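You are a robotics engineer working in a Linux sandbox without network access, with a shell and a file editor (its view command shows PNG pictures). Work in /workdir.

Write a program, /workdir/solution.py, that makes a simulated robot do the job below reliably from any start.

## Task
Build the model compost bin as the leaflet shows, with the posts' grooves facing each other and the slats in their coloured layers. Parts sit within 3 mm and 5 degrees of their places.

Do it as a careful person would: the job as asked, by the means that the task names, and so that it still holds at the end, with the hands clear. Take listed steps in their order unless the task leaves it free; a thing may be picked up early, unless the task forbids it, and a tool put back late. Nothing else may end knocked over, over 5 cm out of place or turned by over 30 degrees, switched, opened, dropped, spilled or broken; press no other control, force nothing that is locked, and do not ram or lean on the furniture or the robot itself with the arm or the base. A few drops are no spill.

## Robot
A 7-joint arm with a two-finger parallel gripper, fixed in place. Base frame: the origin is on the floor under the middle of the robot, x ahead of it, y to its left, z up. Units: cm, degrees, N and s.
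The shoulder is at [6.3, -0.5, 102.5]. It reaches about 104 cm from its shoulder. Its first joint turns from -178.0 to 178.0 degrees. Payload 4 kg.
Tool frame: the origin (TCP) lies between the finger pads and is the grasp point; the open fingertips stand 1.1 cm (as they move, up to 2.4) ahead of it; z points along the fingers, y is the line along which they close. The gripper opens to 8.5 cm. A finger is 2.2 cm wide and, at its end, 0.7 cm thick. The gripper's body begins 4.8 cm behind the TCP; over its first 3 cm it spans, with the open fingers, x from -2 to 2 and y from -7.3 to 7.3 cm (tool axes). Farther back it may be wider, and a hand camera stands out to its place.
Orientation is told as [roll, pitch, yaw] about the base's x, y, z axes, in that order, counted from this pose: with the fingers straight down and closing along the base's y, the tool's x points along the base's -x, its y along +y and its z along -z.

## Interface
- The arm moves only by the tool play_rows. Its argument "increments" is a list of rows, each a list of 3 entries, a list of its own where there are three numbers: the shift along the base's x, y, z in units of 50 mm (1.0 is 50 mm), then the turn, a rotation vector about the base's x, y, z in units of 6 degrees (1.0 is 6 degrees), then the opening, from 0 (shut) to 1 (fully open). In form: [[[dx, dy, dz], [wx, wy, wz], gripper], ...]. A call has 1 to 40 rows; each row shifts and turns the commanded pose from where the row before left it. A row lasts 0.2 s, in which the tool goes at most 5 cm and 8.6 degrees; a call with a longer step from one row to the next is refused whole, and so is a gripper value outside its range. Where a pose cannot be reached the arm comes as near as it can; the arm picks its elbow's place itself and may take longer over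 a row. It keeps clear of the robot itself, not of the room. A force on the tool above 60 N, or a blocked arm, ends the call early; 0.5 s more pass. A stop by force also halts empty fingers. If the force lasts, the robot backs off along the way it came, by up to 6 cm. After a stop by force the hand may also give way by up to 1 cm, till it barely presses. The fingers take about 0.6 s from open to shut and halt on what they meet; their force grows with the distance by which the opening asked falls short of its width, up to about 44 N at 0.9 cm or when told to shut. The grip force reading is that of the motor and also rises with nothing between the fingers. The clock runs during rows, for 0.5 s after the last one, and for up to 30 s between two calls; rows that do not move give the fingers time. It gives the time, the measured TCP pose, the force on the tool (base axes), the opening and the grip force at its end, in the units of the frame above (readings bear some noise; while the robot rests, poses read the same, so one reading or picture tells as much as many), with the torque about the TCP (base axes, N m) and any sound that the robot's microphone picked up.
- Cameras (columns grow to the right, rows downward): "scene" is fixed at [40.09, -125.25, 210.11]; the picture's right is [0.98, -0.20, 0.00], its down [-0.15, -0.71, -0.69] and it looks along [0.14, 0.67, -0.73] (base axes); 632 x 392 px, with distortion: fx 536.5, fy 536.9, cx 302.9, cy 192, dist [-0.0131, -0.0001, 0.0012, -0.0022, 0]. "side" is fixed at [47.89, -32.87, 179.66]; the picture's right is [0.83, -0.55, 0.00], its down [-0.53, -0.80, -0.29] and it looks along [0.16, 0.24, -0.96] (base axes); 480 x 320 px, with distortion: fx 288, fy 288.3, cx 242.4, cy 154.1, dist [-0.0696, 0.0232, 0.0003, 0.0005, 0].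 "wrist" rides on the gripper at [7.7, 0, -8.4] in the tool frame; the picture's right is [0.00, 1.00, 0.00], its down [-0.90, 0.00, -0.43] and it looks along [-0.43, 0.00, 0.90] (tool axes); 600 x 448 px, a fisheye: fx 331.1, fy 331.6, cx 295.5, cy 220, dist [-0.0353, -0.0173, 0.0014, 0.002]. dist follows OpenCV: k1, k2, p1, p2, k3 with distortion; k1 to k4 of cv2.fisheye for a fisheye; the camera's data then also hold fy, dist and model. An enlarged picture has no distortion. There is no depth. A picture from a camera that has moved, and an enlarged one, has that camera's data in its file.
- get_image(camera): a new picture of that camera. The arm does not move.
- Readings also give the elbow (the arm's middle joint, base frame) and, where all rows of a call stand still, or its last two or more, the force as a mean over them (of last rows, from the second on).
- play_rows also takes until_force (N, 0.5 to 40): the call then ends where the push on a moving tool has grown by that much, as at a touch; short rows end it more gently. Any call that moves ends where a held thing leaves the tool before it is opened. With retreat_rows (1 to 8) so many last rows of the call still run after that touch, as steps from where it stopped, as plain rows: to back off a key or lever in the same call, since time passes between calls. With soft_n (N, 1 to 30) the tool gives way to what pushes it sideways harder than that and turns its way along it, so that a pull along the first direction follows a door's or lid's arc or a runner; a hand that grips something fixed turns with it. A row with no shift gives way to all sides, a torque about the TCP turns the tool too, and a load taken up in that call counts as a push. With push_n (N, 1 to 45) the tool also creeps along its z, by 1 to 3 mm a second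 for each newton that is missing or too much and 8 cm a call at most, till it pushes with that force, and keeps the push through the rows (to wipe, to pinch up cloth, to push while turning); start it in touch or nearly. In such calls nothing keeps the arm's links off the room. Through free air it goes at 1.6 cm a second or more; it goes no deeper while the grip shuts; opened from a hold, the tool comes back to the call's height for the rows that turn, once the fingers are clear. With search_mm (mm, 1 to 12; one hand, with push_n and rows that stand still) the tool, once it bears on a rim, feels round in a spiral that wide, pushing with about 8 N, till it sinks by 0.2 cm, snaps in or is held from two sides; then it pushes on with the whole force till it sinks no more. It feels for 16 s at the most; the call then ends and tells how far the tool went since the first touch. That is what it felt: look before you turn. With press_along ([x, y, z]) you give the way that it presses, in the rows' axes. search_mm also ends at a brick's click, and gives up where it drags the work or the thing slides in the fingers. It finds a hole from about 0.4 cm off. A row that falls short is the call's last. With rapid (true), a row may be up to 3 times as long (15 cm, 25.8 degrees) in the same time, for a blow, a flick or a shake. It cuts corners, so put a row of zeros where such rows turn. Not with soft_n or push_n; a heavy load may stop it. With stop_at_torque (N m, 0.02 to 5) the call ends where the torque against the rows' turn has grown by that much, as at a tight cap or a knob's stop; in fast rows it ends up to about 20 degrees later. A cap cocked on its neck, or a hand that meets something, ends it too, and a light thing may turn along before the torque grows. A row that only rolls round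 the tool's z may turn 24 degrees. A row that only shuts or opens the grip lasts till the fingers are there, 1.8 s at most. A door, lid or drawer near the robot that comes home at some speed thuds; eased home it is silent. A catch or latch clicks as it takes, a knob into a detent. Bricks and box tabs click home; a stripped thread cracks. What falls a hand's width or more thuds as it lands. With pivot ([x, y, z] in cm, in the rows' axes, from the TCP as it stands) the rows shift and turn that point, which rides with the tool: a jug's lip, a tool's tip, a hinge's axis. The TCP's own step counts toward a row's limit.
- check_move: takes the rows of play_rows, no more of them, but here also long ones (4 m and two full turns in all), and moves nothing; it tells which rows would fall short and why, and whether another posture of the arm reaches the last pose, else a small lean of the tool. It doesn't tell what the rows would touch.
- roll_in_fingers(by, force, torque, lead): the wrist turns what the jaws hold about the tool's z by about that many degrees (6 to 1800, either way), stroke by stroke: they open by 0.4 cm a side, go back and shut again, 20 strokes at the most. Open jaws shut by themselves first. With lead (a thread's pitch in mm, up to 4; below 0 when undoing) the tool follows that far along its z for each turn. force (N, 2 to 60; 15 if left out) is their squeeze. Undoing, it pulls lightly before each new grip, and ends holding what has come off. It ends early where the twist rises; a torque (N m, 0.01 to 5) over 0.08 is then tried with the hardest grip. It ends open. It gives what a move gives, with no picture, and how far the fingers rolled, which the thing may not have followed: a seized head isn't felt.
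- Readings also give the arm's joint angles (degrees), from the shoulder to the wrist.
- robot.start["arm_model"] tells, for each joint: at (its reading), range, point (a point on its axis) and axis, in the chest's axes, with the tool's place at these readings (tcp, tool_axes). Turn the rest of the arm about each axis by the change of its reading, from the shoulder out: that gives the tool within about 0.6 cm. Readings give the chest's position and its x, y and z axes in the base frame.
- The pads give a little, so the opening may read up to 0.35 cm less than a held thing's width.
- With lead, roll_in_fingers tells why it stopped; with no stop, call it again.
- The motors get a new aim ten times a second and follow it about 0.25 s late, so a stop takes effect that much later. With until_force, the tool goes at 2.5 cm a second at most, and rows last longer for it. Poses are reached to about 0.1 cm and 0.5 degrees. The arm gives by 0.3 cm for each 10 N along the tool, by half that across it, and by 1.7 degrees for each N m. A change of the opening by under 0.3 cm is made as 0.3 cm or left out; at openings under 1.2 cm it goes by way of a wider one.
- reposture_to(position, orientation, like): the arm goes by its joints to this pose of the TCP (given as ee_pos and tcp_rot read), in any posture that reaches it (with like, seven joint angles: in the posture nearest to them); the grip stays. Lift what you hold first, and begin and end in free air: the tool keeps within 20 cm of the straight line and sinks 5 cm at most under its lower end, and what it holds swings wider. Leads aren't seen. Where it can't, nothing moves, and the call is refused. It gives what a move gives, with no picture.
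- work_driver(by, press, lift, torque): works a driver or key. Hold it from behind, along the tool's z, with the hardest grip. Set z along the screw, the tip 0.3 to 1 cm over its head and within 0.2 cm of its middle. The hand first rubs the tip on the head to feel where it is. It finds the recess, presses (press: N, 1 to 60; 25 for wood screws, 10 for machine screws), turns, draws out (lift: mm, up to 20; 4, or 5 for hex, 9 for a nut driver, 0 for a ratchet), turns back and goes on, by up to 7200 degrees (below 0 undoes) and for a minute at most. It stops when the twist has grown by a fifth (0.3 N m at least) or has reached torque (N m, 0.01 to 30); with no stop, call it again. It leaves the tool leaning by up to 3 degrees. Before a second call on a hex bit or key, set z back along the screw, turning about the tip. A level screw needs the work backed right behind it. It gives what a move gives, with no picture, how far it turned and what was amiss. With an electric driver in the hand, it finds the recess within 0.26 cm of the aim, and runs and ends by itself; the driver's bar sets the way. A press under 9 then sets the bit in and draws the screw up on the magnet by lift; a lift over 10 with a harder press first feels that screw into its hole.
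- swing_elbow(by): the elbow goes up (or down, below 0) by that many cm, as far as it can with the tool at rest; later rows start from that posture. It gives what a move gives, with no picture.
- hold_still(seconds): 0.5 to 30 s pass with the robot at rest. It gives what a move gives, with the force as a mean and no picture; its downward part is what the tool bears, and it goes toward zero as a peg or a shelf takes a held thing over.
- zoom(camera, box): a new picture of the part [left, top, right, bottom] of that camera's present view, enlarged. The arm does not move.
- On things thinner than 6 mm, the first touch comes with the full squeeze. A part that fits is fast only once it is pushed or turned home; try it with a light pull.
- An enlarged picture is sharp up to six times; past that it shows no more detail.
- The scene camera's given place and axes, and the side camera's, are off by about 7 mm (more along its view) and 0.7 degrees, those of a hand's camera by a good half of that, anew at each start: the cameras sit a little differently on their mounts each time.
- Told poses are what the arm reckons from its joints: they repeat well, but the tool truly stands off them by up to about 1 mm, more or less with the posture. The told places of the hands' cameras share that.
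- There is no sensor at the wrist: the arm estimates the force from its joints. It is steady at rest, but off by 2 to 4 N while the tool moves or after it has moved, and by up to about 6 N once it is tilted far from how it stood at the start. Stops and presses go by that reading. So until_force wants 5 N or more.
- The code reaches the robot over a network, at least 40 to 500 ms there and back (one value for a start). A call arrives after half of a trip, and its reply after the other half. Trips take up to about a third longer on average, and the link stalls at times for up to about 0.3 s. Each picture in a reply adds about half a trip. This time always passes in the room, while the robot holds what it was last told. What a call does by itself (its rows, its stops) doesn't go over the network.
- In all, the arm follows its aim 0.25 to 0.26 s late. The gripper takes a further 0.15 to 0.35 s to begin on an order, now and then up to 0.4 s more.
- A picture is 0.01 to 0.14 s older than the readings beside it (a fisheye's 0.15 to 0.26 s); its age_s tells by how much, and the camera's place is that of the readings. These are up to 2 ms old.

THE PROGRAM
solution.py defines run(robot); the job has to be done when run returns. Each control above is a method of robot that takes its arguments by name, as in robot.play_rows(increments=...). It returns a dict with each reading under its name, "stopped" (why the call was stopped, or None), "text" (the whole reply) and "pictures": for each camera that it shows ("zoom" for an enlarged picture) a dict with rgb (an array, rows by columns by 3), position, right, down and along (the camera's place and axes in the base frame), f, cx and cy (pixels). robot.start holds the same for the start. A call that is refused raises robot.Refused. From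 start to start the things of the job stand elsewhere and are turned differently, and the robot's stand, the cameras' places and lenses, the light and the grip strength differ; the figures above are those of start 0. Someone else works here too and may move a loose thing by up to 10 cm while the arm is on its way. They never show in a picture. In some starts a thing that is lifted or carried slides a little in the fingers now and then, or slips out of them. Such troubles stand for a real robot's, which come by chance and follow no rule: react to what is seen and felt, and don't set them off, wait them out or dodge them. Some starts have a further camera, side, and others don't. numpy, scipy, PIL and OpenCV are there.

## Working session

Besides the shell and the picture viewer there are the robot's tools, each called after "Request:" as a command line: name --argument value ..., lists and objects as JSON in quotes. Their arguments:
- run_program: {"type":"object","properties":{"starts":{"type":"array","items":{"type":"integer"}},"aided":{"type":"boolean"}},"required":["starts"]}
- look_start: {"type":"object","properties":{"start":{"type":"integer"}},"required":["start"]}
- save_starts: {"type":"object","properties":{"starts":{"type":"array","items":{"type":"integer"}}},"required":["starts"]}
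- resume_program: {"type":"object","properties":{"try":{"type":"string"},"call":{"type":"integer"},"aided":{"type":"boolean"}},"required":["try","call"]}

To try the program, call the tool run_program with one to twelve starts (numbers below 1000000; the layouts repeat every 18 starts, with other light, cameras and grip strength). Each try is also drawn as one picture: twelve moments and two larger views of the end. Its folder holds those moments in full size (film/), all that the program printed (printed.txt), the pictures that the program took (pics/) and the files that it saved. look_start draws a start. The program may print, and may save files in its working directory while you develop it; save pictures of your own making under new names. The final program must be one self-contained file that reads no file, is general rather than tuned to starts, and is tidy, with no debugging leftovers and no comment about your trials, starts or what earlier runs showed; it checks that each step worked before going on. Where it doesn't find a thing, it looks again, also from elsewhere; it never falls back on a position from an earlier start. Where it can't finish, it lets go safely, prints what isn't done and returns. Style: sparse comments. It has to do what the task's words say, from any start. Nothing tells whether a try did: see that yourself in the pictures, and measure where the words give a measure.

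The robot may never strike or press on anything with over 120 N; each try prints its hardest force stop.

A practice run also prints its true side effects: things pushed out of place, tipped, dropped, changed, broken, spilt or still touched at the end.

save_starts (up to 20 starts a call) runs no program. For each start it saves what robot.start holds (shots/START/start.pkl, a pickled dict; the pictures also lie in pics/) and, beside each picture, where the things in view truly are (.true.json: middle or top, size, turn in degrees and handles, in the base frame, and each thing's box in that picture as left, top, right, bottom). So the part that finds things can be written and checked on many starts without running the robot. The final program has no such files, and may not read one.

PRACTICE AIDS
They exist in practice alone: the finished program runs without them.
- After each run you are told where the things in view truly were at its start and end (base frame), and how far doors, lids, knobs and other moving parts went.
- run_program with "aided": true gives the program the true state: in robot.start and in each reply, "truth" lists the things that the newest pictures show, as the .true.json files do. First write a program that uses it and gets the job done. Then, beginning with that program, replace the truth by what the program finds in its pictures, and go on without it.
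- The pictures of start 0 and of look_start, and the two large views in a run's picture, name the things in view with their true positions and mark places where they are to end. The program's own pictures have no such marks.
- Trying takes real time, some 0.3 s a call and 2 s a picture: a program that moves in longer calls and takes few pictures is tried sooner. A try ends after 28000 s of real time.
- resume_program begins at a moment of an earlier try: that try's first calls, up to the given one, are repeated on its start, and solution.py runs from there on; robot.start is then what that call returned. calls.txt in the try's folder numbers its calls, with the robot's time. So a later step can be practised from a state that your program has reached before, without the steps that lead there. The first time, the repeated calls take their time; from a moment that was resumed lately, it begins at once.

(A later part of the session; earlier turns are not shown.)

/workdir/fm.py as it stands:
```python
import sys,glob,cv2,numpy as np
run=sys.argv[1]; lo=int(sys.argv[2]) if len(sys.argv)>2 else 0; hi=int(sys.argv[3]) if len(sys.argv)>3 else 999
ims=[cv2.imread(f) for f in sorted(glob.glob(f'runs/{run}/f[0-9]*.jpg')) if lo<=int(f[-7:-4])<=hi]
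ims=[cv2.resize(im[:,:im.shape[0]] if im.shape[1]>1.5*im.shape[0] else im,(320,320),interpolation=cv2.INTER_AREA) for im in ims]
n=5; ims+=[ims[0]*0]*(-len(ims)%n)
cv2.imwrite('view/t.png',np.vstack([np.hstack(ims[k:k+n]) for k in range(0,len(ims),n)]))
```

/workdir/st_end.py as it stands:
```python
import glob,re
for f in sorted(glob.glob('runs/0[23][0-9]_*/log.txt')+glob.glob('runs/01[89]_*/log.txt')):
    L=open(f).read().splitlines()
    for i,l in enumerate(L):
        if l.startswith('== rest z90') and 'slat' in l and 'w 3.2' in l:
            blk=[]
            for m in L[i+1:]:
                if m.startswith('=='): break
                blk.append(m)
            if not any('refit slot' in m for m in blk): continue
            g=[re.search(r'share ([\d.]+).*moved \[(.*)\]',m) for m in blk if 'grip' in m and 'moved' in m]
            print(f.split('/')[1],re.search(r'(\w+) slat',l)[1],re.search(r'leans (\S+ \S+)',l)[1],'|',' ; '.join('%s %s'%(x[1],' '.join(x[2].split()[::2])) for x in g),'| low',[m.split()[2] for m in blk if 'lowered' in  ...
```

```bash
cd /workdir; grep -h "^== rest z90.*slat\|^== drag" runs/03[48]*/log.txt runs/02[5-8]*/log.txt | sed 's/ t [0-9].*//' | cut -c1-130 | uniq | head -50; grep -h "dragged" runs/0[2-3]*/log.txt | cut -c1-100 | head -30; grep -v "colour \|settled" runs/038_start207/log.txt | grep -B75 "does not go in" | grep "^==\|foot\|lowered\|grip\|slot err" | cut -c1-170
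```

```text
== rest z90 [59.62 11.95] yellow slat [63.11  5.76 75.55] z90 cost 33.4 leans 0 0 w 3.2 [ 0.   -2.18  1.6 ]
== rest z90 [53.51 12.62] yellow slat [60.98 12.73 75.57] z90 cost 20.9 leans 60 -30 w 3.2 [ 2.02 -1.97  1.6 ]
== rest z90 [ 53.02 -29.02] brown slat [73.58 -2.44 74.27] z90 cost 43.6 leans 0 0 w 3.2 [ 0.   -2.18  1.6 ]
== rest z90 [48.5   9.38] yellow slat [56.81 21.75 75.58] z90 cost 20.8 leans 55 -35 w 3.2 [-1.91 -2.09  1.6 ]
== rest z90 [48.43 22.63] brown slat [45.57 -7.17 75.69] z60 cost 32.6 leans 55 -35 w 3.2 [-3.91  2.09  1.6 ]
== rest z90 [48.44 19.43] brown slat [41.36  1.37 74.3 ] z90 cost 28.1 leans 50 -40 w 3.2 [1.78 2.19 1.6 ]
== rest z90 [ 42.07 -32.39] brown slat [40.22  2.48 75.31] z86 cost 35.4 leans 7 15 w 3.2 [ 0.6  -2.38  1.6 ]
== rest z90 [43.55  9.42] brown slat [ 40.9  -31.6   75.48] z90 cost 23.1 leans 60 -30 w 3.2 [-2.02 -1.97  1.6 ]
== rest z90 [ 46.61 -39.15] brown slat [ 66.66 -27.56  75.34] z89 cost 45.4 leans 9 0 w 3.2 [ 0.   -2.18  1.6 ]
== rest z90 [68.43  7.71] brown slat [ 47.39 -40.61  75.6 ] z90 cost 33.1 leans 65 -25 w 3.2 [4.11 1.83 1.6 ]
== rest z90 [68.43  7.71] brown slat [ 47.49 -40.7   75.64] z90 cost 32.9 leans 65 -25 w 3.2 [4.11 1.83 1.6 ]
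== rest z90 [68.43  7.71] brown slat [ 47.48 -40.71  75.64] z90 cost 32.9 leans 65 -25 w 3.2 [4.11 1.83 1.6 ]
== rest z90 [68.43  7.71] brown slat [ 47.53 -40.66  75.61] z90 cost 33.1 leans 65 -25 w 3.2 [4.11 1.83 1.6 ]
== rest z90 [68.43  7.71] brown slat [ 47.56 -40.66  75.59] z90 cost 33.2 leans 65 -25 w 3.2 [4.11 1.83 1.6 ]
== rest z90 [68.43  7.71] brown slat [ 47.58 -40.68  75.59] z90 cost 33.1 leans 65 -25 w 3.2 [4.11 1.83 1.6 ]
== rest z90 [68.44 17.54] brown slat [64.5  13.3  75.57] z90 cost 22.3 leans 70 -20 w 3.2 [-2.19 -1.68  1.6 ]
== rest z90 [43.53  9.52] brown slat [ 47.   -26.49  75.47] z90 cost 23.3 leans 50 -40 w 3.2 [1.78 2.19 1.6 ]
== rest z90 [53.51  9.53] green slat [66.66 -1.33 74.27] z90 cost 21.8 leans 55 -35 w 3.2 [-0.09  2.09  1.6 ]
== drag brown slat [ 49.85 -11.42  75.24] [14.  0.  0.] lean 20 heading 90 [ 49.85 -12.24  78.33]
== drag brown slat [ 49.92 -11.36  75.32] [14.  0.  0.] lean 20 heading 90 [ 49.92 -12.18  78.41]
== drag brown slat [ 49.99 -11.37  75.35] [14.  0.  0.] lean 20 heading 90 [ 49.99 -12.19  78.44]
== drag brown slat [ 50.09 -11.34  75.21] [14.  0.  0.] lean 40 heading 45 [ 45.06 -13.08  78.18]
== drag brown slat [ 50.75 -11.16  75.21] [14.  0.  0.] lean 20 heading 75 [ 54.48 -11.3   78.3 ]
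== drag brown slat [ 50.89 -11.31  75.33] [12.  0.  0.] lean 20 heading 90 [ 50.89 -12.13  78.4 ]
== drag brown slat [ 50.91 -11.3   75.3 ] [12.  0.  0.] lean 20 heading 90 [ 50.91 -12.12  78.37]
== drag brown slat [ 50.97 -11.29  75.3 ] [14.  0.  0.] lean 20 heading 90 [ 50.97 -12.11  78.37]
== drag brown slat [ 51.01 -11.3   75.24] [12.  0.  0.] lean 20 heading 90 [ 51.01 -12.12  78.31]
== drag brown slat [ 51.04 -11.25  75.14] [12.  0.  0.] lean 40 heading 45 [ 46.   -12.99  78.08]
== drag brown slat [ 51.86 -11.19  75.12] [12.  0.  0.] lean 40 heading 45 [ 46.82 -12.93  78.04]
== drag brown slat [ 52.61 -11.22  75.07] [12.  0.  0.] lean 10 heading 105 [ 52.72 -11.62  78.  ]
== drag brown slat [ 52.9  -11.26  75.05] [12.  0.  0.] lean 10 heading 105 [ 53.01 -11.66  77.98]
== drag brown slat [ 53.19 -11.24  75.05] [12.  0.  0.] lean 10 heading 105 [ 53.3  -11.64  77.98]
== rest z90 [68.6  12.56] brown slat [ 50.79 -17.04  76.62] z90 cost 30.4 leans 65 -25 w 3.2 [6.11 0.58 1.6 ]
== drag brown slat [44.32  1.19 75.22] [-3.  -5.2  0. ] lean 0 heading -30 [44.32  1.19 77.92]
== drag brown slat [44.32  1.08 75.24] [-3.  -5.2  0. ] lean 0 heading -30 [44.32  1.08 77.94]
== drag brown slat [44.27  0.91 75.2 ] [-3.  -5.2  0. ] lean 0 heading -30 [44.27  0.91 77.9 ]
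== drag brown slat [44.26  0.82 75.25] [-3.  -5.2  0. ] lean 0 heading -30 [44.26  0.82 77.96]
== drag brown slat [44.22  0.75 75.21] [-3.  -5.2  0. ] lean 0 heading -15 [44.22  0.75 77.91]
== drag brown slat [44.19  0.67 75.17] [-3.  -5.2  0. ] lean 0 heading -30 [44.19  0.67 77.88]
== drag brown slat [44.18  0.61 75.23] [-3.  -5.2  0. ] lean 0 heading -30 [44.18  0.61 77.93]
== drag brown slat [44.18  0.53 75.22] [-3.  -5.2  0. ] lean 0 heading -30 [44.18  0.53 77.92]
== drag brown slat [44.1   0.44 75.16] [-3.  -5.2  0. ] lean 0 heading -30 [44.91  2.26 78.09]
== drag brown slat [43.96 -0.09 75.05] [-2.   -3.46  0.  ] lean 0 heading -30 [43.96 -0.09 77.75]
== rest z90 [ 49.98 -36.03] brown slat [43.97 -0.16 75.15] z86 cost 55.3 leans 56 50 w 3.2 [-5.78 -2.19  1.6 ]
== rest z90 [68.6  12.56] brown slat [ 48.61 -35.16  75.61] z90 cost 32.8 leans 65 -25 w 3.2 [-2.11 -1.83  1.6 ]
== rest z90 [48.51  9.41] green slat [ 48.79 -27.39  75.59] z90 cost 21.6 leans 50 -40 w 3.2 [1.78 2.19 1.6 ]
== drag brown slat [51.08  3.31 76.64] [-1.53 -1.29  0.  ] lean 0 heading 60 [51.08  3.31 80.64]
== drag brown slat [49.81  2.91 75.49] [-0.35 -1.97  0.  ] lean 0 heading 75 [49.81  2.91 78.19]
== rest z90 [ 50.9  -36.97] brown slat [49.7   1.81 75.51] z90 cost 37.3 leans -5 -5 w 3.2 [-4.2   2.26  1.6 ]
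== rest z90 [62.26  3.51] brown slat [ 50.04 -35.62  75.52] z90 cost 22.9 leans 70 -20 w 3.2 [4.19 1.68 1.6 ]
  dragged [-2.  0.  0.] [-1.78 -0.02 -0.05 -0.21 -0.37  0.05] [1.3 0.9 6.8]
  dragged [14.  0.  0.] [13.84 -0.02 -1.71  0.1  -0.   -0.2 ] [-4.9  0.4  6.7]
  dragged [14.  0.  0.] [13.8  -0.16 -1.79 -0.1   0.09  0.03] [-4.3  0.1  6.7]
  dragged [14.  0.  0.] [13.92 -0.08 -1.83 -0.    0.19  0.17] [-3.1  1.3  5.9]
  dragged [14.  0.  0.] [13.72 -0.15 -1.66 -0.16 -0.16 -0.19] [-5.  -0.9  6. ]
  dragged [14.  0.  0.] [13.81 -0.02 -1.69 -0.24  0.26 -0.13] [-2.5  0.2  7.6]
  dragged [12.  0.  0.] [11.93 -0.05 -1.78  0.2   0.28 -0.1 ] [-4.2 -0.6  7.9]
  dragged [12.  0.  0.] [11.95 -0.06 -1.77 -0.1  -0.    0.1 ] [-2.7 -0.5  8. ]
  dragged [14.  0.  0.] [13.88 -0.06 -1.78  0.2   0.28  0.  ] [-3.3  0.1  6.4]
  dragged [12.  0.  0.] [11.97 -0.09 -1.7  -0.1   0.19 -0.13] [-3.2 -0.4  7.6]
  dragged [12.  0.  0.] [11.95 -0.12 -1.55 -0.05 -0.05  0.04] [-1.6 -0.4  6.9]
  dragged [12.  0.  0.] [11.97  0.02 -1.5   0.12 -0.02  0.16] [-1.1  0.1  6.5]
  dragged [12.  0.  0.] [11.96 -0.09 -1.48 -0.24  0.14 -0.17] [-2.1 -1.2  6.9]
  dragged [12.  0.  0.] [12.   -0.13 -1.45 -0.19 -0.05  0.  ] [-1.9 -1.1  6.8]
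  dragged [12.  0.  0.] [11.98 -0.06 -1.46 -0.27  0.23  0.05] [-1.8 -0.2  7.3]
  dragged [-3.  -5.2  0. ] [-3.01 -5.08 -0.8   0.14  0.04  0.3 ] [1.2 2.1 6.8]
  dragged [-3.  -5.2  0. ] [-3.05 -5.21 -0.84  0.19  0.12 -0.3 ] [0.1 1.4 6.4]
  dragged [-3.  -5.2  0. ] [-3.01 -5.16 -0.79  0.    0.    0.1 ] [-0.2 -0.6  6.5]
  dragged [-3.  -5.2  0. ] [-2.96 -5.03 -0.83  0.    0.   -0.1 ] [-0.2  0.5  7.6]
  dragged [-3.  -5.2  0. ] [-2.95 -5.15 -0.8  -0.22 -0.04 -0.1 ] [-0.9  3.1  7.5]
  dragged [-3.  -5.2  0. ] [-3.09 -5.19 -0.79  0.01  0.22  0.2 ] [-0.8  2.4  5.2]
  dragged [-3.  -5.2  0. ] [-2.99 -5.09 -0.82  0.26 -0.15 -0.1 ] [1.2 1.3 7.5]
  dragged [-3.  -5.2  0. ] [-2.97 -5.15 -0.82 -0.17  0.1   0.3 ] [1.4 2.4 6.6]
  dragged [-3.  -5.2  0. ] [-3.1  -5.25 -0.71 -0.04  0.14 -0.2 ] [-2.2 -2.3  8.1]
  dragged [-2.   -3.46  0.  ] [-2.   -3.4  -0.43 -0.09  0.05 -0.2 ] [-0.2  1.8  4. ]
  dragged [-1.53 -1.29  0.  ] [-1.59 -1.33 -0.79 -0.26  0.15 -0.1 ] [ 0.1 -0.2  1.5]
  dragged [-0.35 -1.97  0.  ] [-0.29 -1.8  -0.02  0.17 -0.15  0.2 ] [0.3 3.  7. ]
== rest z0 [68.61 10.96] brown slat [63.54 11.   76.05] z0 cost 23.2 leans 15 15 w 0.6 [-4.37  0.    4.82] t 1740.6 real 2000 call 741
  [082] grip brown slat share 0.96 shot 170 [68.64 11.04 77.59] 90.2 moved [ 0.01  0.   -0.03 -0.02  0.04 -0.06]
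  lowered to 0.84 (0, 0)
  [083] grip brown slat share 0.93 shot 171 [69.11 11.3  78.87] 90.1 moved [ 0.42  0.02 -0.19 -0.02 -4.94  0.02]
  [086] grip brown slat share 0.93 shot 173 [68.95 11.26 77.63] 90.4 moved [ 0.02  0.01  0.01  0.02  0.02 -0.11]
  lowered to 0.51 (0, 0)
  [087] grip brown slat share 0.96 shot 174 [68.56 11.1  78.93] 89.9 moved [-0.03 -0.    0.01  0.   -0.02  0.01]
  [090] grip brown slat share 0.96 shot 176 [68.58 11.08 77.65] 90.0 moved [ 0.01 -0.01 -0.02  0.02  0.05 -0.03]
  lowered to 1.29 (1, 0)
  [091] grip brown slat share 0.96 shot 177 [69.64 10.3  78.95] 95.9 moved [-0.09  0.    0.01  0.03 -0.08 -0.12]
  [094] grip brown slat share 0.97 shot 179 [69.51 10.56 77.63] 96.0 moved [-0.03 -0.01  0.05  0.02 -0.08 -0.09]
  lowered to 1.11 (-1, 0)
  [095] grip brown slat share 0.97 shot 180 [70.63 11.39 78.9 ] 90.3 moved [-0.11 -0.01  0.05 -0.02 -0.15  0.03]
  [098] grip brown slat share 1.00 shot 182 [67.09 11.33 77.68] 89.8 moved [ 0.02 -0.01  0.   -0.    0.02  0.06]
  lowered to 0.93 (0, 0.7)
  [099] grip brown slat share 0.96 shot 183 [69.53 10.49 78.86] 89.8 moved [-0.12  0.01  0.04 -0.01 -0.16  0.01]
  [101] grip brown slat share 0.96 shot 185 [69.35 10.61 77.62] 89.8 moved [ 0.02  0.01  0.01 -0.02 -0.01  0.02]
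  lowered to 0.83 (0, -0.7)
  [102] grip brown slat share 0.96 shot 186 [68.71 10.07 78.99] 90.2 moved [-0.02 -0.02  0.   -0.   -0.03 -0.01]
  [105] grip brown slat share 0.90 shot 188 [68.74 10.33 78.89] 90.2 moved [-0.62 -0.01 -0.03  0.01 18.02  0.01]
  lowered to 0.61 (2, 0)
  [106] grip brown slat share 0.88 shot 189 [69.04 10.77 78.72] 92.7 moved [ 0.48  0.03 -0.05 -0.06 -5.41  0.41]
  [109] grip brown slat share 0.92 shot 191 [68.95 11.23 77.68] 93.6 moved [ 0.01 -0.01 -0.    0.   -0.01  0.02]
  lowered to 0.82 (-2, 0)
  [110] grip brown slat share 0.92 shot 192 [69.36 12.65 78.92] 98.5 moved [-0.05  0.01  0.    0.02 -0.05 -0.19]
```

```bash
cd /workdir; python st_end.py 2>&1 | tail -30; grep -h -A1 "slot error" runs/038*/log.txt | grep -v "^--" | paste - - | cut -c1-190 | head -40
```

```text
018_start8 yellow 60 -30 | 0.76 -0.18 0.01 -0.17 ; 0.84 0.04 0.25 0.56 | low ['0.61', '0.38']  [' 0.99 -0.05 -0.11']
018_start8 yellow -39 45 | 1.00 0.07 -0. 0.26 | low ['-0.21']  ['-0. -0.  1.']
019_start6 brown 65 -25 | 1.00 -0.12 0.01 -2.01 ; 1.00 0.02 0. 0.12 | low ['0.78', '-0.04']  ['-0. -0.  1.']
020_start39 green 60 -30 | 0.95 -0.15 -0.03 -0.19 | low ['0.05']  ['0.01 0.   1.  ']
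020_start42 brown 55 -35 | 0.96 -0.16 0.02 0.06 | low ['0.12']  [' 0. -0.  1.']
020_start42 yellow 60 -30 | 0.92 -0.15 -0.03 0.1 | low ['0.11']  ['0. 0. 1.']
020_start42 yellow 60 -30 | 0.96 -0.16 0.09 -0.11 | low ['0.06']  ['0.08 0.01 1.  ']
025_start75 yellow 60 -30 | 0.77 -0.08 0.01 -0.1 ; 0.95 0.15 0.32 1.94 ; 0.77 -0.01 -0.03 -0.13 ; 0.92 0.07 0.08 -3.45 ; 0.88 -0.05 -0.12 -1.73 | low ['1.19', '0.55', '0.42']  ['1.   0.02 0.  ']
025_start75 yellow 60 -30 | 0.88 0.08 0.15 -1.94 ; 0.88 -0.16 -0.06 1.52 ; 0.88 0.03 0.02 -0.17 ; 0.89 0.14 -0.22 -0.31 ; 0.88 -0.2 0.08 1.96 ; 0.92 -0.1 0.37 4.15 ; 0.88 -0.01 -0.02 0.05 ; 0.92 0.19 0.34 3.79 ; 0.85 0.08 -0.15 -0.65 ; 0.96 0.04 0.29 4.08 ; 0.88 0.02 -0.05 -0.16 ; 0.92 0.2 -0.01 -3.68 ; 0.88 0.1 -0.15 -0.28 | low ['0.68', '0.52', '1.00', '1.15', '1.03', '0.66', '-0.01']  ['-0.08 -0.    1.  ']
025_start75 yellow 45 -45 | 0.94 -0.23 -0.12 -0.71 | low ['0.39']  ['-0.19 -0.    0.98']
025_start75 yellow -9 -20 | 0.83 -0.13 0.28 0.8 | low ['0.40']  ['1.   0.04 0.  ']
025_start75 yellow 60 -30 | 0.85 0.02 0.1 -1.42 ; 0.85 0.06 -0.16 3.87 ; 0.88 0.15 -0.08 -1.43 | low ['0.69', '-0.22']  [' 0.19 -0.    0.98']
025_start75 yellow 9 20 | 0.92 0.05 -0.02 -0.64 ; 0.92 0.15 0.28 2.07 ; 0.87 0.02 -0.04 -0.17 | low ['1.12', '-0.14']  ['-0. -0.  1.']
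034_start109 yellow 60 -30 | 0.83 -0.14 0.03 -0.03 ; 0.88 -0.01 0.04 0.08 ; 0.88 -0. 0.01 0.02 | low ['0.81', '-0.01']  [' 0. -0.  1.']
034_start111 yellow 55 -35 | 0.84 -0.09 0.03 0.12 | low ['0.09']  [' 0. -0.  1.']
034_start113 brown 50 -40 | 0.92 -0.14 -0.02 0.12 | low ['0.18']  [' 0.   -0.01  1.  ']
034_start115 brown 60 -30 | 0.73 -0.08 -0.03 -0.18 ; 0.75 0.59 0.55 -7.18 ; 0.71 -0. -0. -0.01 | low ['0.75', '0.15'] THUD []
035_start115 brown 60 -30 | 0.81 0.38 0.68 -1.46 | low ['-0.01']  ['0. 0. 1.']
036_start110 brown 45 -45 | 0.94 -0.08 0.05 0.12 ; 1.00 0.05 0.3 1.13 ; 0.94 -0. 0. -0.16 ; 0.88 -0. 0.07 0.07 ; 1.00 0.15 0.01 1.16 ; 0.92 0.45 0.1 -2.28 ; 0.91 -0.56 -0.6 -2.4 ; 0.91 1.1 1.66 1.53 ; 0.94 -0.6 -0.58 -0.85 | low ['0.81', '0.77', '0.78', '0.78', '-0.01']  [' 0.18 -0.01  0.98']
038_start204 brown 70 -20 | 0.88 -0.11 0.04 0.05 | low ['-0.01']  [' 0.19 -0.    0.98']
038_start205 brown 50 -40 | 0.85 -0.07 -0.01 0.04 ; 0.77 0.04 0.03 0.09 ; 0.81 -0.04 -0. 0.04 | low ['0.73', '-0.02']  [' 0. -0.  1.']
038_start205 green 55 -35 | 0.95 -0.13 0.06 -0.03 | low ['-0.02']  [' 0.01 -0.01  1.  ']
038_start207 brown 65 -25 | 0.92 -0.15 0.08 0.04 | low ['-0.02']  ['0.04 0.   1.  ']
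038_start207 brown 65 -25 | 0.85 -0.13 0.08 0.07 ; 0.88 -0.28 0.14 1.31 ; 0.88 0.02 0. 0.12 | low ['0.72', '0.01']  [' 0.07 -0.    1.  ']
038_start207 green 50 -40 | 0.85 -0.11 -0.04 -0.23 | low ['0.02']  [' 0.   -0.01  1.  ']
038_start208 brown 70 -20 | 0.84 -0.04 0.08 -0.38 ; 0.88 -0.04 0.03 0.01 ; 0.88 -0.03 -0.03 0.07 ; 0.84 -0.01 -0.01 -0.07 ; 0.96 0.03 0.05 -0.35 ; 0.96 0.07 0.07 -1.31 ; 0.92 0.01 0. 0.03 ; 0.92 -0.03 0.09 -0.55 ; 0.96 0.03 0.02 -0.2 | low ['0.78', '0.78', '0.80', '0.79', '-0.02']  ['-0.19  0.    0.98']
038_start208 brown 49 -30 | 0.87 -0.14 0.18 1.9 | low ['-0.00']  ['-0. -0.  1.']
   slot error [ 0.    0.   -0.06] 1.00	  [045] foot share 1.00 shot 72 [66.95 15.93 75.15] 90.5 moved [-0.23  0.03 -0.08  0.    0.    0.61]
   slot error [ 0.    0.   -0.04] 1.00	  [064] foot share 0.00 shot 86 [44.97 11.13 75.17] 90.2 moved [-0.12  0.   -0.01  0.    0.    0.  ]
   slot error [ 0.    0.   -0.02] 1.00	  [068] foot share 0.00 shot 90 [44.93 11.12 75.19] 90.2 moved [-0.12  0.   -0.    0.    0.    0.  ]
   slot error [-0.    0.   -0.07] 1.00	  [100] foot share 0.95 shot 125 [55.06 11.02 75.17] 90.1 moved [ 0.07 -0.04  0.02  0.    0.    0.04]
   slot error [-0.    0.    0.05] 1.00	  [041] foot share 1.00 shot 60 [66.98 10.94 75.22] 90.1 moved [-0.17  0.02 -0.03 -0.    0.    0.03]
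   slot error [-0.    0.    0.05] 1.00	  [067] foot share 1.00 shot 147 [66.96 10.97 75.23] 89.5 moved [-0.28 -0.   -0.02  0.   -0.   -0.58]
   slot error [-0.    0.    0.08] 1.00	  [071] foot share 1.00 shot 151 [66.75 11.   75.25] 89.5 moved [-0.36 -0.    0.14  0.   -0.   -0.61]
   slot error [ 0.   -0.    0.05] 1.00	  [151] foot share 0.00 shot 238 [49.99 11.3  75.28] 91.0 moved [-0.    0.01  0.02  0.   -0.    0.  ]
   slot error [-0.   -0.   -0.03] 1.00	  [051] foot share 1.00 shot 83 [63.79  5.09 75.2 ] 86.8 moved [ 0.04 -0.01  0.1   0.   -0.   -1.44]
   slot error [0.   0.   0.04] 1.00	  [055] foot share 0.95 shot 87 [63.83  5.02 75.27] 87.2 moved [-0.06  0.02  0.05  0.    0.   -1.01]
   slot error [-0.   -0.    0.01] 1.00	  [059] foot share 1.00 shot 91 [63.85  5.04 75.24] 88.2 moved [-0.01 -0.04  0.03 -0.    0.    0.  ]
   slot error [-0.    0.    0.04] 1.00	  [063] foot share 0.95 shot 95 [63.82  5.03 75.27] 87.9 moved [-0.01 -0.02  0.1   0.   -0.   -0.27]
   slot error [ 0. -0. -0.] 1.00	  [067] foot share 1.00 shot 99 [63.87  5.02 75.23] 89.1 moved [ 0.05 -0.02  0.11 -0.    0.    0.88]
   slot error [-0. -0. -0.] 1.00	  [099] foot share 0.95 shot 146 [48.7   5.53 75.21] 88.8 moved [-0.02 -0.   -0.03  0.   -0.    0.63]
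```

```bash
cd /workdir; grep -v "colour \|settled" runs/038_start207/log.txt | grep -A28 "^== rest z0 \[68.61" | cut -c1-170 | head -60;  grep -v "colour " runs/038_start207/log.txt | grep "^==\|TROUBLE\|HARNESS" | cut -c1-150 | sed -n 6,50p; python fm.py 038_start207 78 97
```

```text
== rest z0 [68.61 10.96] brown slat [68.72 10.91 80.82] z90 cost 15.0 leans 50 -40 w 0.6 [ 1.41 -0.    4.09] t 593.0 real 764 call 272
  [043] refit brown slat share 0.90 shot 65 [68.68 12.42 80.85] 0.3 moved [-0.04 -0.09  0.04  0.07  0.18 -0.26]
  closed 0.6 40.5 [-0.6  1.8  1.9] [-0.05 -0.04 -0.08  0.06 -0.31  0.09]
  lifted 0.6 [-3.9  1.2  2.1] [-0.69, -0.26, -0.46] [-0.08 -0.   -0.11  0.07 -0.18  0.04]
   carry 10 heights 3.7 5.5 6.8
  [044] refit slot share 1.00 shot 66 [68.52 10.98 75.18] 90.0 moved [-0.09  0.01  0.   -0.    0.   -0.22]
     tight 0.83 loose 0.83 [-0.13  0.02 -0.01  0.02 -0.12  0.1 ]
  [045] grip brown slat share 0.83 shot 67 [68.63  2.91 77.69] 90.4 moved [-0.13  0.02 -0.01  0.02 -0.11  0.1 ]
    h -0.25 [-0.01 -0.02  0.39 -0.11  0.03 -0.03] [-2.6  0.4  6.6] [-0.2, -0.1, 0.15]
  lowered to 0.16 (0, 0)
   lump brown slat [68.52 10.98 76.88] shots 67 71 (array([68.56, 11.03, 76.53]), array([ 0.,  1., -0.]))
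  [046] examine brown slat share 0.71 shot 71 [68.54 10.98 77.64] 90.2 moved [-0.01 -0.    0.15  0.46 -0.1   0.11]
   keep brown slat 0.71 gap -0.52 [68.55 10.99 76.04] [-0.    1.    0.01] [-0.01 -0.01  1.  ] 
== ('slat', 2, 0) brown slat [68.55 10.99 76.04] z1 cost 0.9 leans 15 15 w 0.6 [ 1.37 -0.    4.07] t 663.9 real 844 call 302
   elbow [31.2, 57.4, 45.1, 42.0, -22.3, 90.4, -92.7]
  [047] refit brown slat share 0.88 shot 72 [68.48 10.98 74.41] 90.0 moved [-0.09 -0.03 -0.03 -0.07 -0.02 -0.16]
  closed 0.6 40.4 [0.6 0.3 1.1] [-0.04  0.05 -0.08  0.01 -0.19  0.18]
  lifted 0.6 [-0.3  0.8 -0.4] [-0.36, -0.13, 0.0] [-0.    0.08 -0.12  0.01 -0.19  0.28]
   carry 20 heights 3.1 5.5 14.4
   HARNESS dropped the brown slat at 17 of 20 [43.16  1.07 86.39] height 8.5
TROUBLE Trouble('harness drop') t 701.3 call 312 [43.16  1.07 86.39]
   lump brown slat [43.   -0.34 75.6 ] shots 72 75 (array([44.42,  1.29, 76.4 ]), array([0.41, 0.9 , 0.17]))
  [048] examine brown slat share 0.81 shot 75 [42.87  1.84 75.32] 65.4 moved [-0.01 -0.07  0.2   0.5  -0.73 -0.17]
   keep brown slat 0.81 gap -0.27 [44.32  1.19 75.22] [0.41 0.9  0.12] [-0.91  0.41  0.06] 
== drag brown slat [44.32  1.19 75.22] [-3.  -5.2  0. ] lean 0 heading -30 [44.32  1.19 77.92] t 723.5 real 933 call 324
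   !! t 761.5 stopped in row 13: the force on the tool changed by as much as was asked; the commanded pose now lies on the row's line, as far along as the tool got []
  touch [-0.05 -0.    0.04  0.05  0.09  0.3 ] [-1.1 -0.4  1.8]
  dragged [-3.  -5.2  0. ] [-3.01 -5.08 -0.8   0.14  0.04  0.3 ] [1.2 2.1 6.8]
   off [ 0.01 -0.05 -0.21] [-0.14 -0.04  0.  ] [6.2, 29.2, 17.2, 122.6, -16.6, 30.4, -6.4]
--
== rest z0 [68.61 10.96] brown slat [63.54 11.   76.05] z0 cost 23.2 leans 15 15 w 0.6 [-4.37  0.    4.82] t 1740.6 real 2000 call 741
   elbow [-16.5, 45.1, -32.2, 66.0, 8.0, 71.9, 80.2]
  [079] refit brown slat share 0.97 shot 168 [63.54 10.98 74.42] 90.0 moved [-0.   -0.02 -0.03  0.02 -0.04  0.06]
  closed 0.6 40.3 [-0.8 -0.6  1.1] [ 0.04  0.05  0.04 -0.32  0.03 -0.03]
  lifted 0.6 [-1.7 -1.   0.1] [0.03, -0.34, 0.04] [ 0.06  0.07  0.   -0.32  0.03  0.07]
  [080] refit slot share 0.00 shot 169 [68.61 10.96 75.18] 90.2 moved [0. 0. 0. 0. 0. 0.]
  [081] refit slot share 0.96 shot 169 [68.95 11.21 75.18] 90.1 moved [ 0.34  0.25  0.    0.   -0.   -0.14]
  [082] grip brown slat share 0.96 shot 170 [68.64 11.04 77.59] 90.2 moved [ 0.01  0.   -0.03 -0.02  0.04 -0.06]
   !! t 1788.8 stopped in row 8: the force on the tool changed by as much as was asked; the commanded pose now lies on the row's line, as far along as the tool got []
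    h -0.25 [0. 0. 0. 0. 0. 0.] [-1.9 -0.7  1.2] [-0.07, -0.14, 0.02]
  lowered to 0.84 (0, 0)
     tight 0.86 loose 0.93 [ 0.42  0.02 -0.19 -0.02 -4.94  0.02]
  [083] grip brown slat share 0.93 shot 171 [69.11 11.3  78.87] 90.1 moved [ 0.42  0.02 -0.19 -0.02 -4.94  0.02]
  [084] refit slot share 0.00 shot 172 [68.95 11.21 75.18] 90.1 moved [ 0.  0.  0. -0. -0.  0.]
  [085] refit slot share 1.00 shot 172 [68.54 11.09 75.18] 90.0 moved [-0.4  -0.13  0.   -0.   -0.   -0.05]
     tight 0.93 loose 0.93 [-0.04  0.01  0.05  0.02  0.78 -0.11]
  [086] grip brown slat share 0.93 shot 173 [68.95 11.26 77.63] 90.4 moved [ 0.02  0.01  0.01  0.02  0.02 -0.11]
    h -0.25 [ 0.1   0.07  0.76 -0.28 -0.25 -0.15] [-4.5  0.9 12.7] [-0.45, -0.1, 0.03]
  lowered to 0.51 (0, 0)
  [087] grip brown slat share 0.96 shot 174 [68.56 11.1  78.93] 89.9 moved [-0.03 -0.    0.01  0.   -0.02  0.01]
  [088] refit slot share 0.00 shot 175 [68.54 11.09 75.18] 90.0 moved [ 0. -0.  0.  0.  0. -0.]
  [089] refit slot share 0.51 shot 175 [69.61 10.58 75.18] 95.9 moved [ 1.06 -0.51  0.    0.    0.    5.9 ]
  [090] grip brown slat share 0.96 shot 176 [68.58 11.08 77.65] 90.0 moved [ 0.01 -0.01 -0.02  0.02  0.05 -0.03]
   !! t 1810.4 stopped in row 6: the force on the tool changed by as much as was asked; the commanded pose now lies on the row's line, as far along as the tool got []
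    h -0.25 [0. 0. 0. 0. 0. 0.] [-2.6  1.6  1.9] [-0.48, -0.34, 0.02]
  lowered to 1.29 (1, 0)
  [091] grip brown slat share 0.96 shot 177 [69.64 10.3  78.95] 95.9 moved [-0.09  0.    0.01  0.03 -0.08 -0.12]
  [092] refit slot share 0.35 shot 178 [69.07  9.98 75.18] 95.8 moved [-0.53 -0.6   0.    0.    0.   -0.08]
  [093] refit slot share 0.59 shot 178 [70.66 11.33 75.18] 90.0 moved [ 1.05  0.75  0.   -0.   -0.   -5.87]
--
== ('slat', 2, 0) brown slat [68.61 10.96 75.98] z0 cost 1.0 leans 15 15 w 0.6 [ 1.37 -0.    4.07] t 430.2 real 613 call 201
   HARNESS dropped the brown slat at 2 of 10 [ 52.85 -18.77  95.48] height 17.4
TROUBLE Trouble('harness drop') t 480.9 call 218 [ 52.85 -18.77  95.48]
== rest z90 [68.6  12.56] brown slat [ 50.79 -17.04  76.62] z90 cost 30.4 leans 65 -25 w 3.2 [6.11 0.58 1.6 ] t 503.1 real 690 call 230
== rest z0 [68.61 10.96] brown slat [68.72 10.91 80.82] z90 cost 15.0 leans 50 -40 w 0.6 [ 1.41 -0.    4.09] t 593.0 real 764 call 272
== ('slat', 2, 0) brown slat [68.55 10.99 76.04] z1 cost 0.9 leans 15 15 w 0.6 [ 1.37 -0.    4.07] t 663.9 real 844 call 302
   HARNESS dropped the brown slat at 17 of 20 [43.16  1.07 86.39] height 8.5
TROUBLE Trouble('harness drop') t 701.3 call 312 [43.16  1.07 86.39]
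== drag brown slat [44.32  1.19 75.22] [-3.  -5.2  0. ] lean 0 heading -30 [44.32  1.19 77.92] t 723.5 real 933 call 324
== drag brown slat [44.32  1.08 75.24] [-3.  -5.2  0. ] lean 0 heading -30 [44.32  1.08 77.94] t 793.6 real 1012 call 350
== drag brown slat [44.27  0.91 75.2 ] [-3.  -5.2  0. ] lean 0 heading -30 [44.27  0.91 77.9 ] t 860.3 real 1079 call 376
== drag brown slat [44.26  0.82 75.25] [-3.  -5.2  0. ] lean 0 heading -30 [44.26  0.82 77.96] t 923.0 real 1151 call 402
== drag brown slat [44.22  0.75 75.21] [-3.  -5.2  0. ] lean 0 heading -15 [44.22  0.75 77.91] t 994.1 real 1223 call 428
== drag brown slat [44.19  0.67 75.17] [-3.  -5.2  0. ] lean 0 heading -30 [44.19  0.67 77.88] t 1064.5 real 1379 call 457
== drag brown slat [44.18  0.61 75.23] [-3.  -5.2  0. ] lean 0 heading -30 [44.18  0.61 77.93] t 1133.0 real 1444 call 486
== drag brown slat [44.18  0.53 75.22] [-3.  -5.2  0. ] lean 0 heading -30 [44.18  0.53 77.92] t 1200.8 real 1513 call 515
== drag brown slat [44.1   0.44 75.16] [-3.  -5.2  0. ] lean 0 heading -30 [44.91  2.26 78.09] t 1274.3 real 1602 call 544
== drag brown slat [43.96 -0.09 75.05] [-2.   -3.46  0.  ] lean 0 heading -30 [43.96 -0.09 77.75] t 1348.0 real 1685 call 572
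== rest z90 [ 49.98 -36.03] brown slat [43.97 -0.16 75.15] z86 cost 55.3 leans 56 50 w 3.2 [-5.78 -2.19  1.6 ] t 1422.7 real 1744 call 601
== rest z90 [68.6  12.56] brown slat [ 48.61 -35.16  75.61] z90 cost 32.8 leans 65 -25 w 3.2 [-2.11 -1.83  1.6 ] t 1500.3 real 1812 call 634
== rest z180 [68.61 10.96] brown slat [68.99 10.91 80.83] z90 cost 15.4 leans 55 -35 w 0.6 [ 1.81 -0.   -0.96] t 1606.5 real 1897 call 685
== ('slat', 2, 0) brown slat [68.56 10.98 76.08] z1 cost 0.9 leans 14 15 w 0.6 [ 1.37 -0.    4.07] t 1678.9 real 1946 call 716
   HARNESS dropped the brown slat at 6 of 20 [60.92  9.97 83.52] height 5.5
TROUBLE Trouble('harness drop') t 1711.8 call 726 [60.92  9.97 83.52]
== rest z0 [68.61 10.96] brown slat [63.54 11.   76.05] z0 cost 23.2 leans 15 15 w 0.6 [-4.37  0.    4.82] t 1740.6 real 2000 call 741
TROUBLE Trouble('the brown slat does not go in') t 1875.0 call 821 [69.94  8.71 83.64]
== rest z0 [68.61 10.96] brown slat [63.54 10.98 76.02] z0 cost 9.0 leans 7 8 w 0.6 [-4.05  0.02  4.66] t 1880.1 real 2121 call 824
== ('slat', 2, 0) brown slat [68.96 11.7  76.04] z0 cost 0.9 leans 15 15 w 0.6 [-1.37  0.    4.07] t 1942.8 real 2172 call 856
== ('slat', 0, 0) brown slat [60.84  8.87 76.89] z1 cost 2.2 leans 5 5 w 0.6 [ 2.62 -0.    4.11] t 2007.4 real 2215 call 887
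== ('slat', 3, 0) brown slat [48.51 11.01 76.03] z0 cost 1.8 leans 10 10 w 0.6 [ 1.75 -0.    4.1 ] t 2057.7 real 2251 call 914
== ('slat', 1, 0) brown slat [43.47 11.03 76.  ] z0 cost 1.9 leans -15 -15 w 0.6 [ 1.37 -0.    4.07] t 2123.7 real 2298 call 947
== ('slat', 2, 1) green slat [58.5  26.67 76.09] z0 cost 0.8 leans 15 15 w 0.6 [-1.37  0.    4.07] t 2185.9 real 2343 call 981
   HARNESS dropped the green slat at 3 of 10 [ 51.15 -18.66  95.31] height 17.4
TROUBLE Trouble('harness drop') t 2221.4 call 996 [ 51.15 -18.66  95.31]
== rest z90 [48.51  9.41] green slat [ 48.79 -27.39  75.59] z90 cost 21.6 leans 50 -40 w 3.2 [1.78 2.19 1.6 ] t 2257.6 real 2405 call 1017
== ('slat', 0, 1) green slat [48.57 11.18 80.81] z90 cost 5.0 leans 65 -25 w 0.6 [ 0.6  -0.    3.69] t 2334.6 real 2449 call 1051
== ('slat', 2, 1) green slat [53.48 26.67 76.07] z0 cost 0.8 leans 15 15 w 0.6 [ 1.37 -0.    4.07] t 2403.4 real 2498 call 1086
== ('slat', 3, 1) green slat [58.52 11.   76.09] z0 cost 1.0 leans 10 10 w 0.6 [ 1.75 -0.    4.1 ] t 2450.3 real 2534 call 1112
== ('slat', 1, 1) green slat [48.46 26.7  76.03] z0 cost 1.2 leans 10 10 w 0.6 [ 2.25 -0.    4.1 ] t 2503.6 real 2572 call 1139
== ('slat', 0, 2) yellow slat [68.48 26.7  76.09] z0 cost 0.0 leans 0 0 w 0.6 [0.   0.   3.82] t 2556.8 real 2610 call 1166
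== ('slat', 1, 2) yellow slat [63.51 26.67 76.04] z0 cost 0.0 leans 0 0 w 0.6 [0.   0.   3.82] t 2602.4 real 2642 call 1191
== ('slat', 3, 2) yellow slat [53.51 11.05 76.03] z0 cost 0.0 leans 0 0 w 0.6 [0.   0.   3.82] t 2642.9 real 2672 call 1214
== ('slat', 2, 2) yellow slat [43.47 26.7  76.03] z0 cost 0.0 leans 0 0 w 0.6 [0.   0.   3.82] t 2691.4 real 2705 call 1239
== ('lid',) lid [ 63.02 -45.28  76.87] z0 cost 0.2 leans 5 5 w 4.4 [0.05 0.09 3.33] t 2745.0 real 2744 call 1265
== rest z76 [ 55.51 -45.37] thermometer [ 61.09 -26.35  77.09] z92 cost 21.8 leans -10 6 w 0.4 [-2.39  0.   -5.56] t 2794.9 real 2783 call 1290
```

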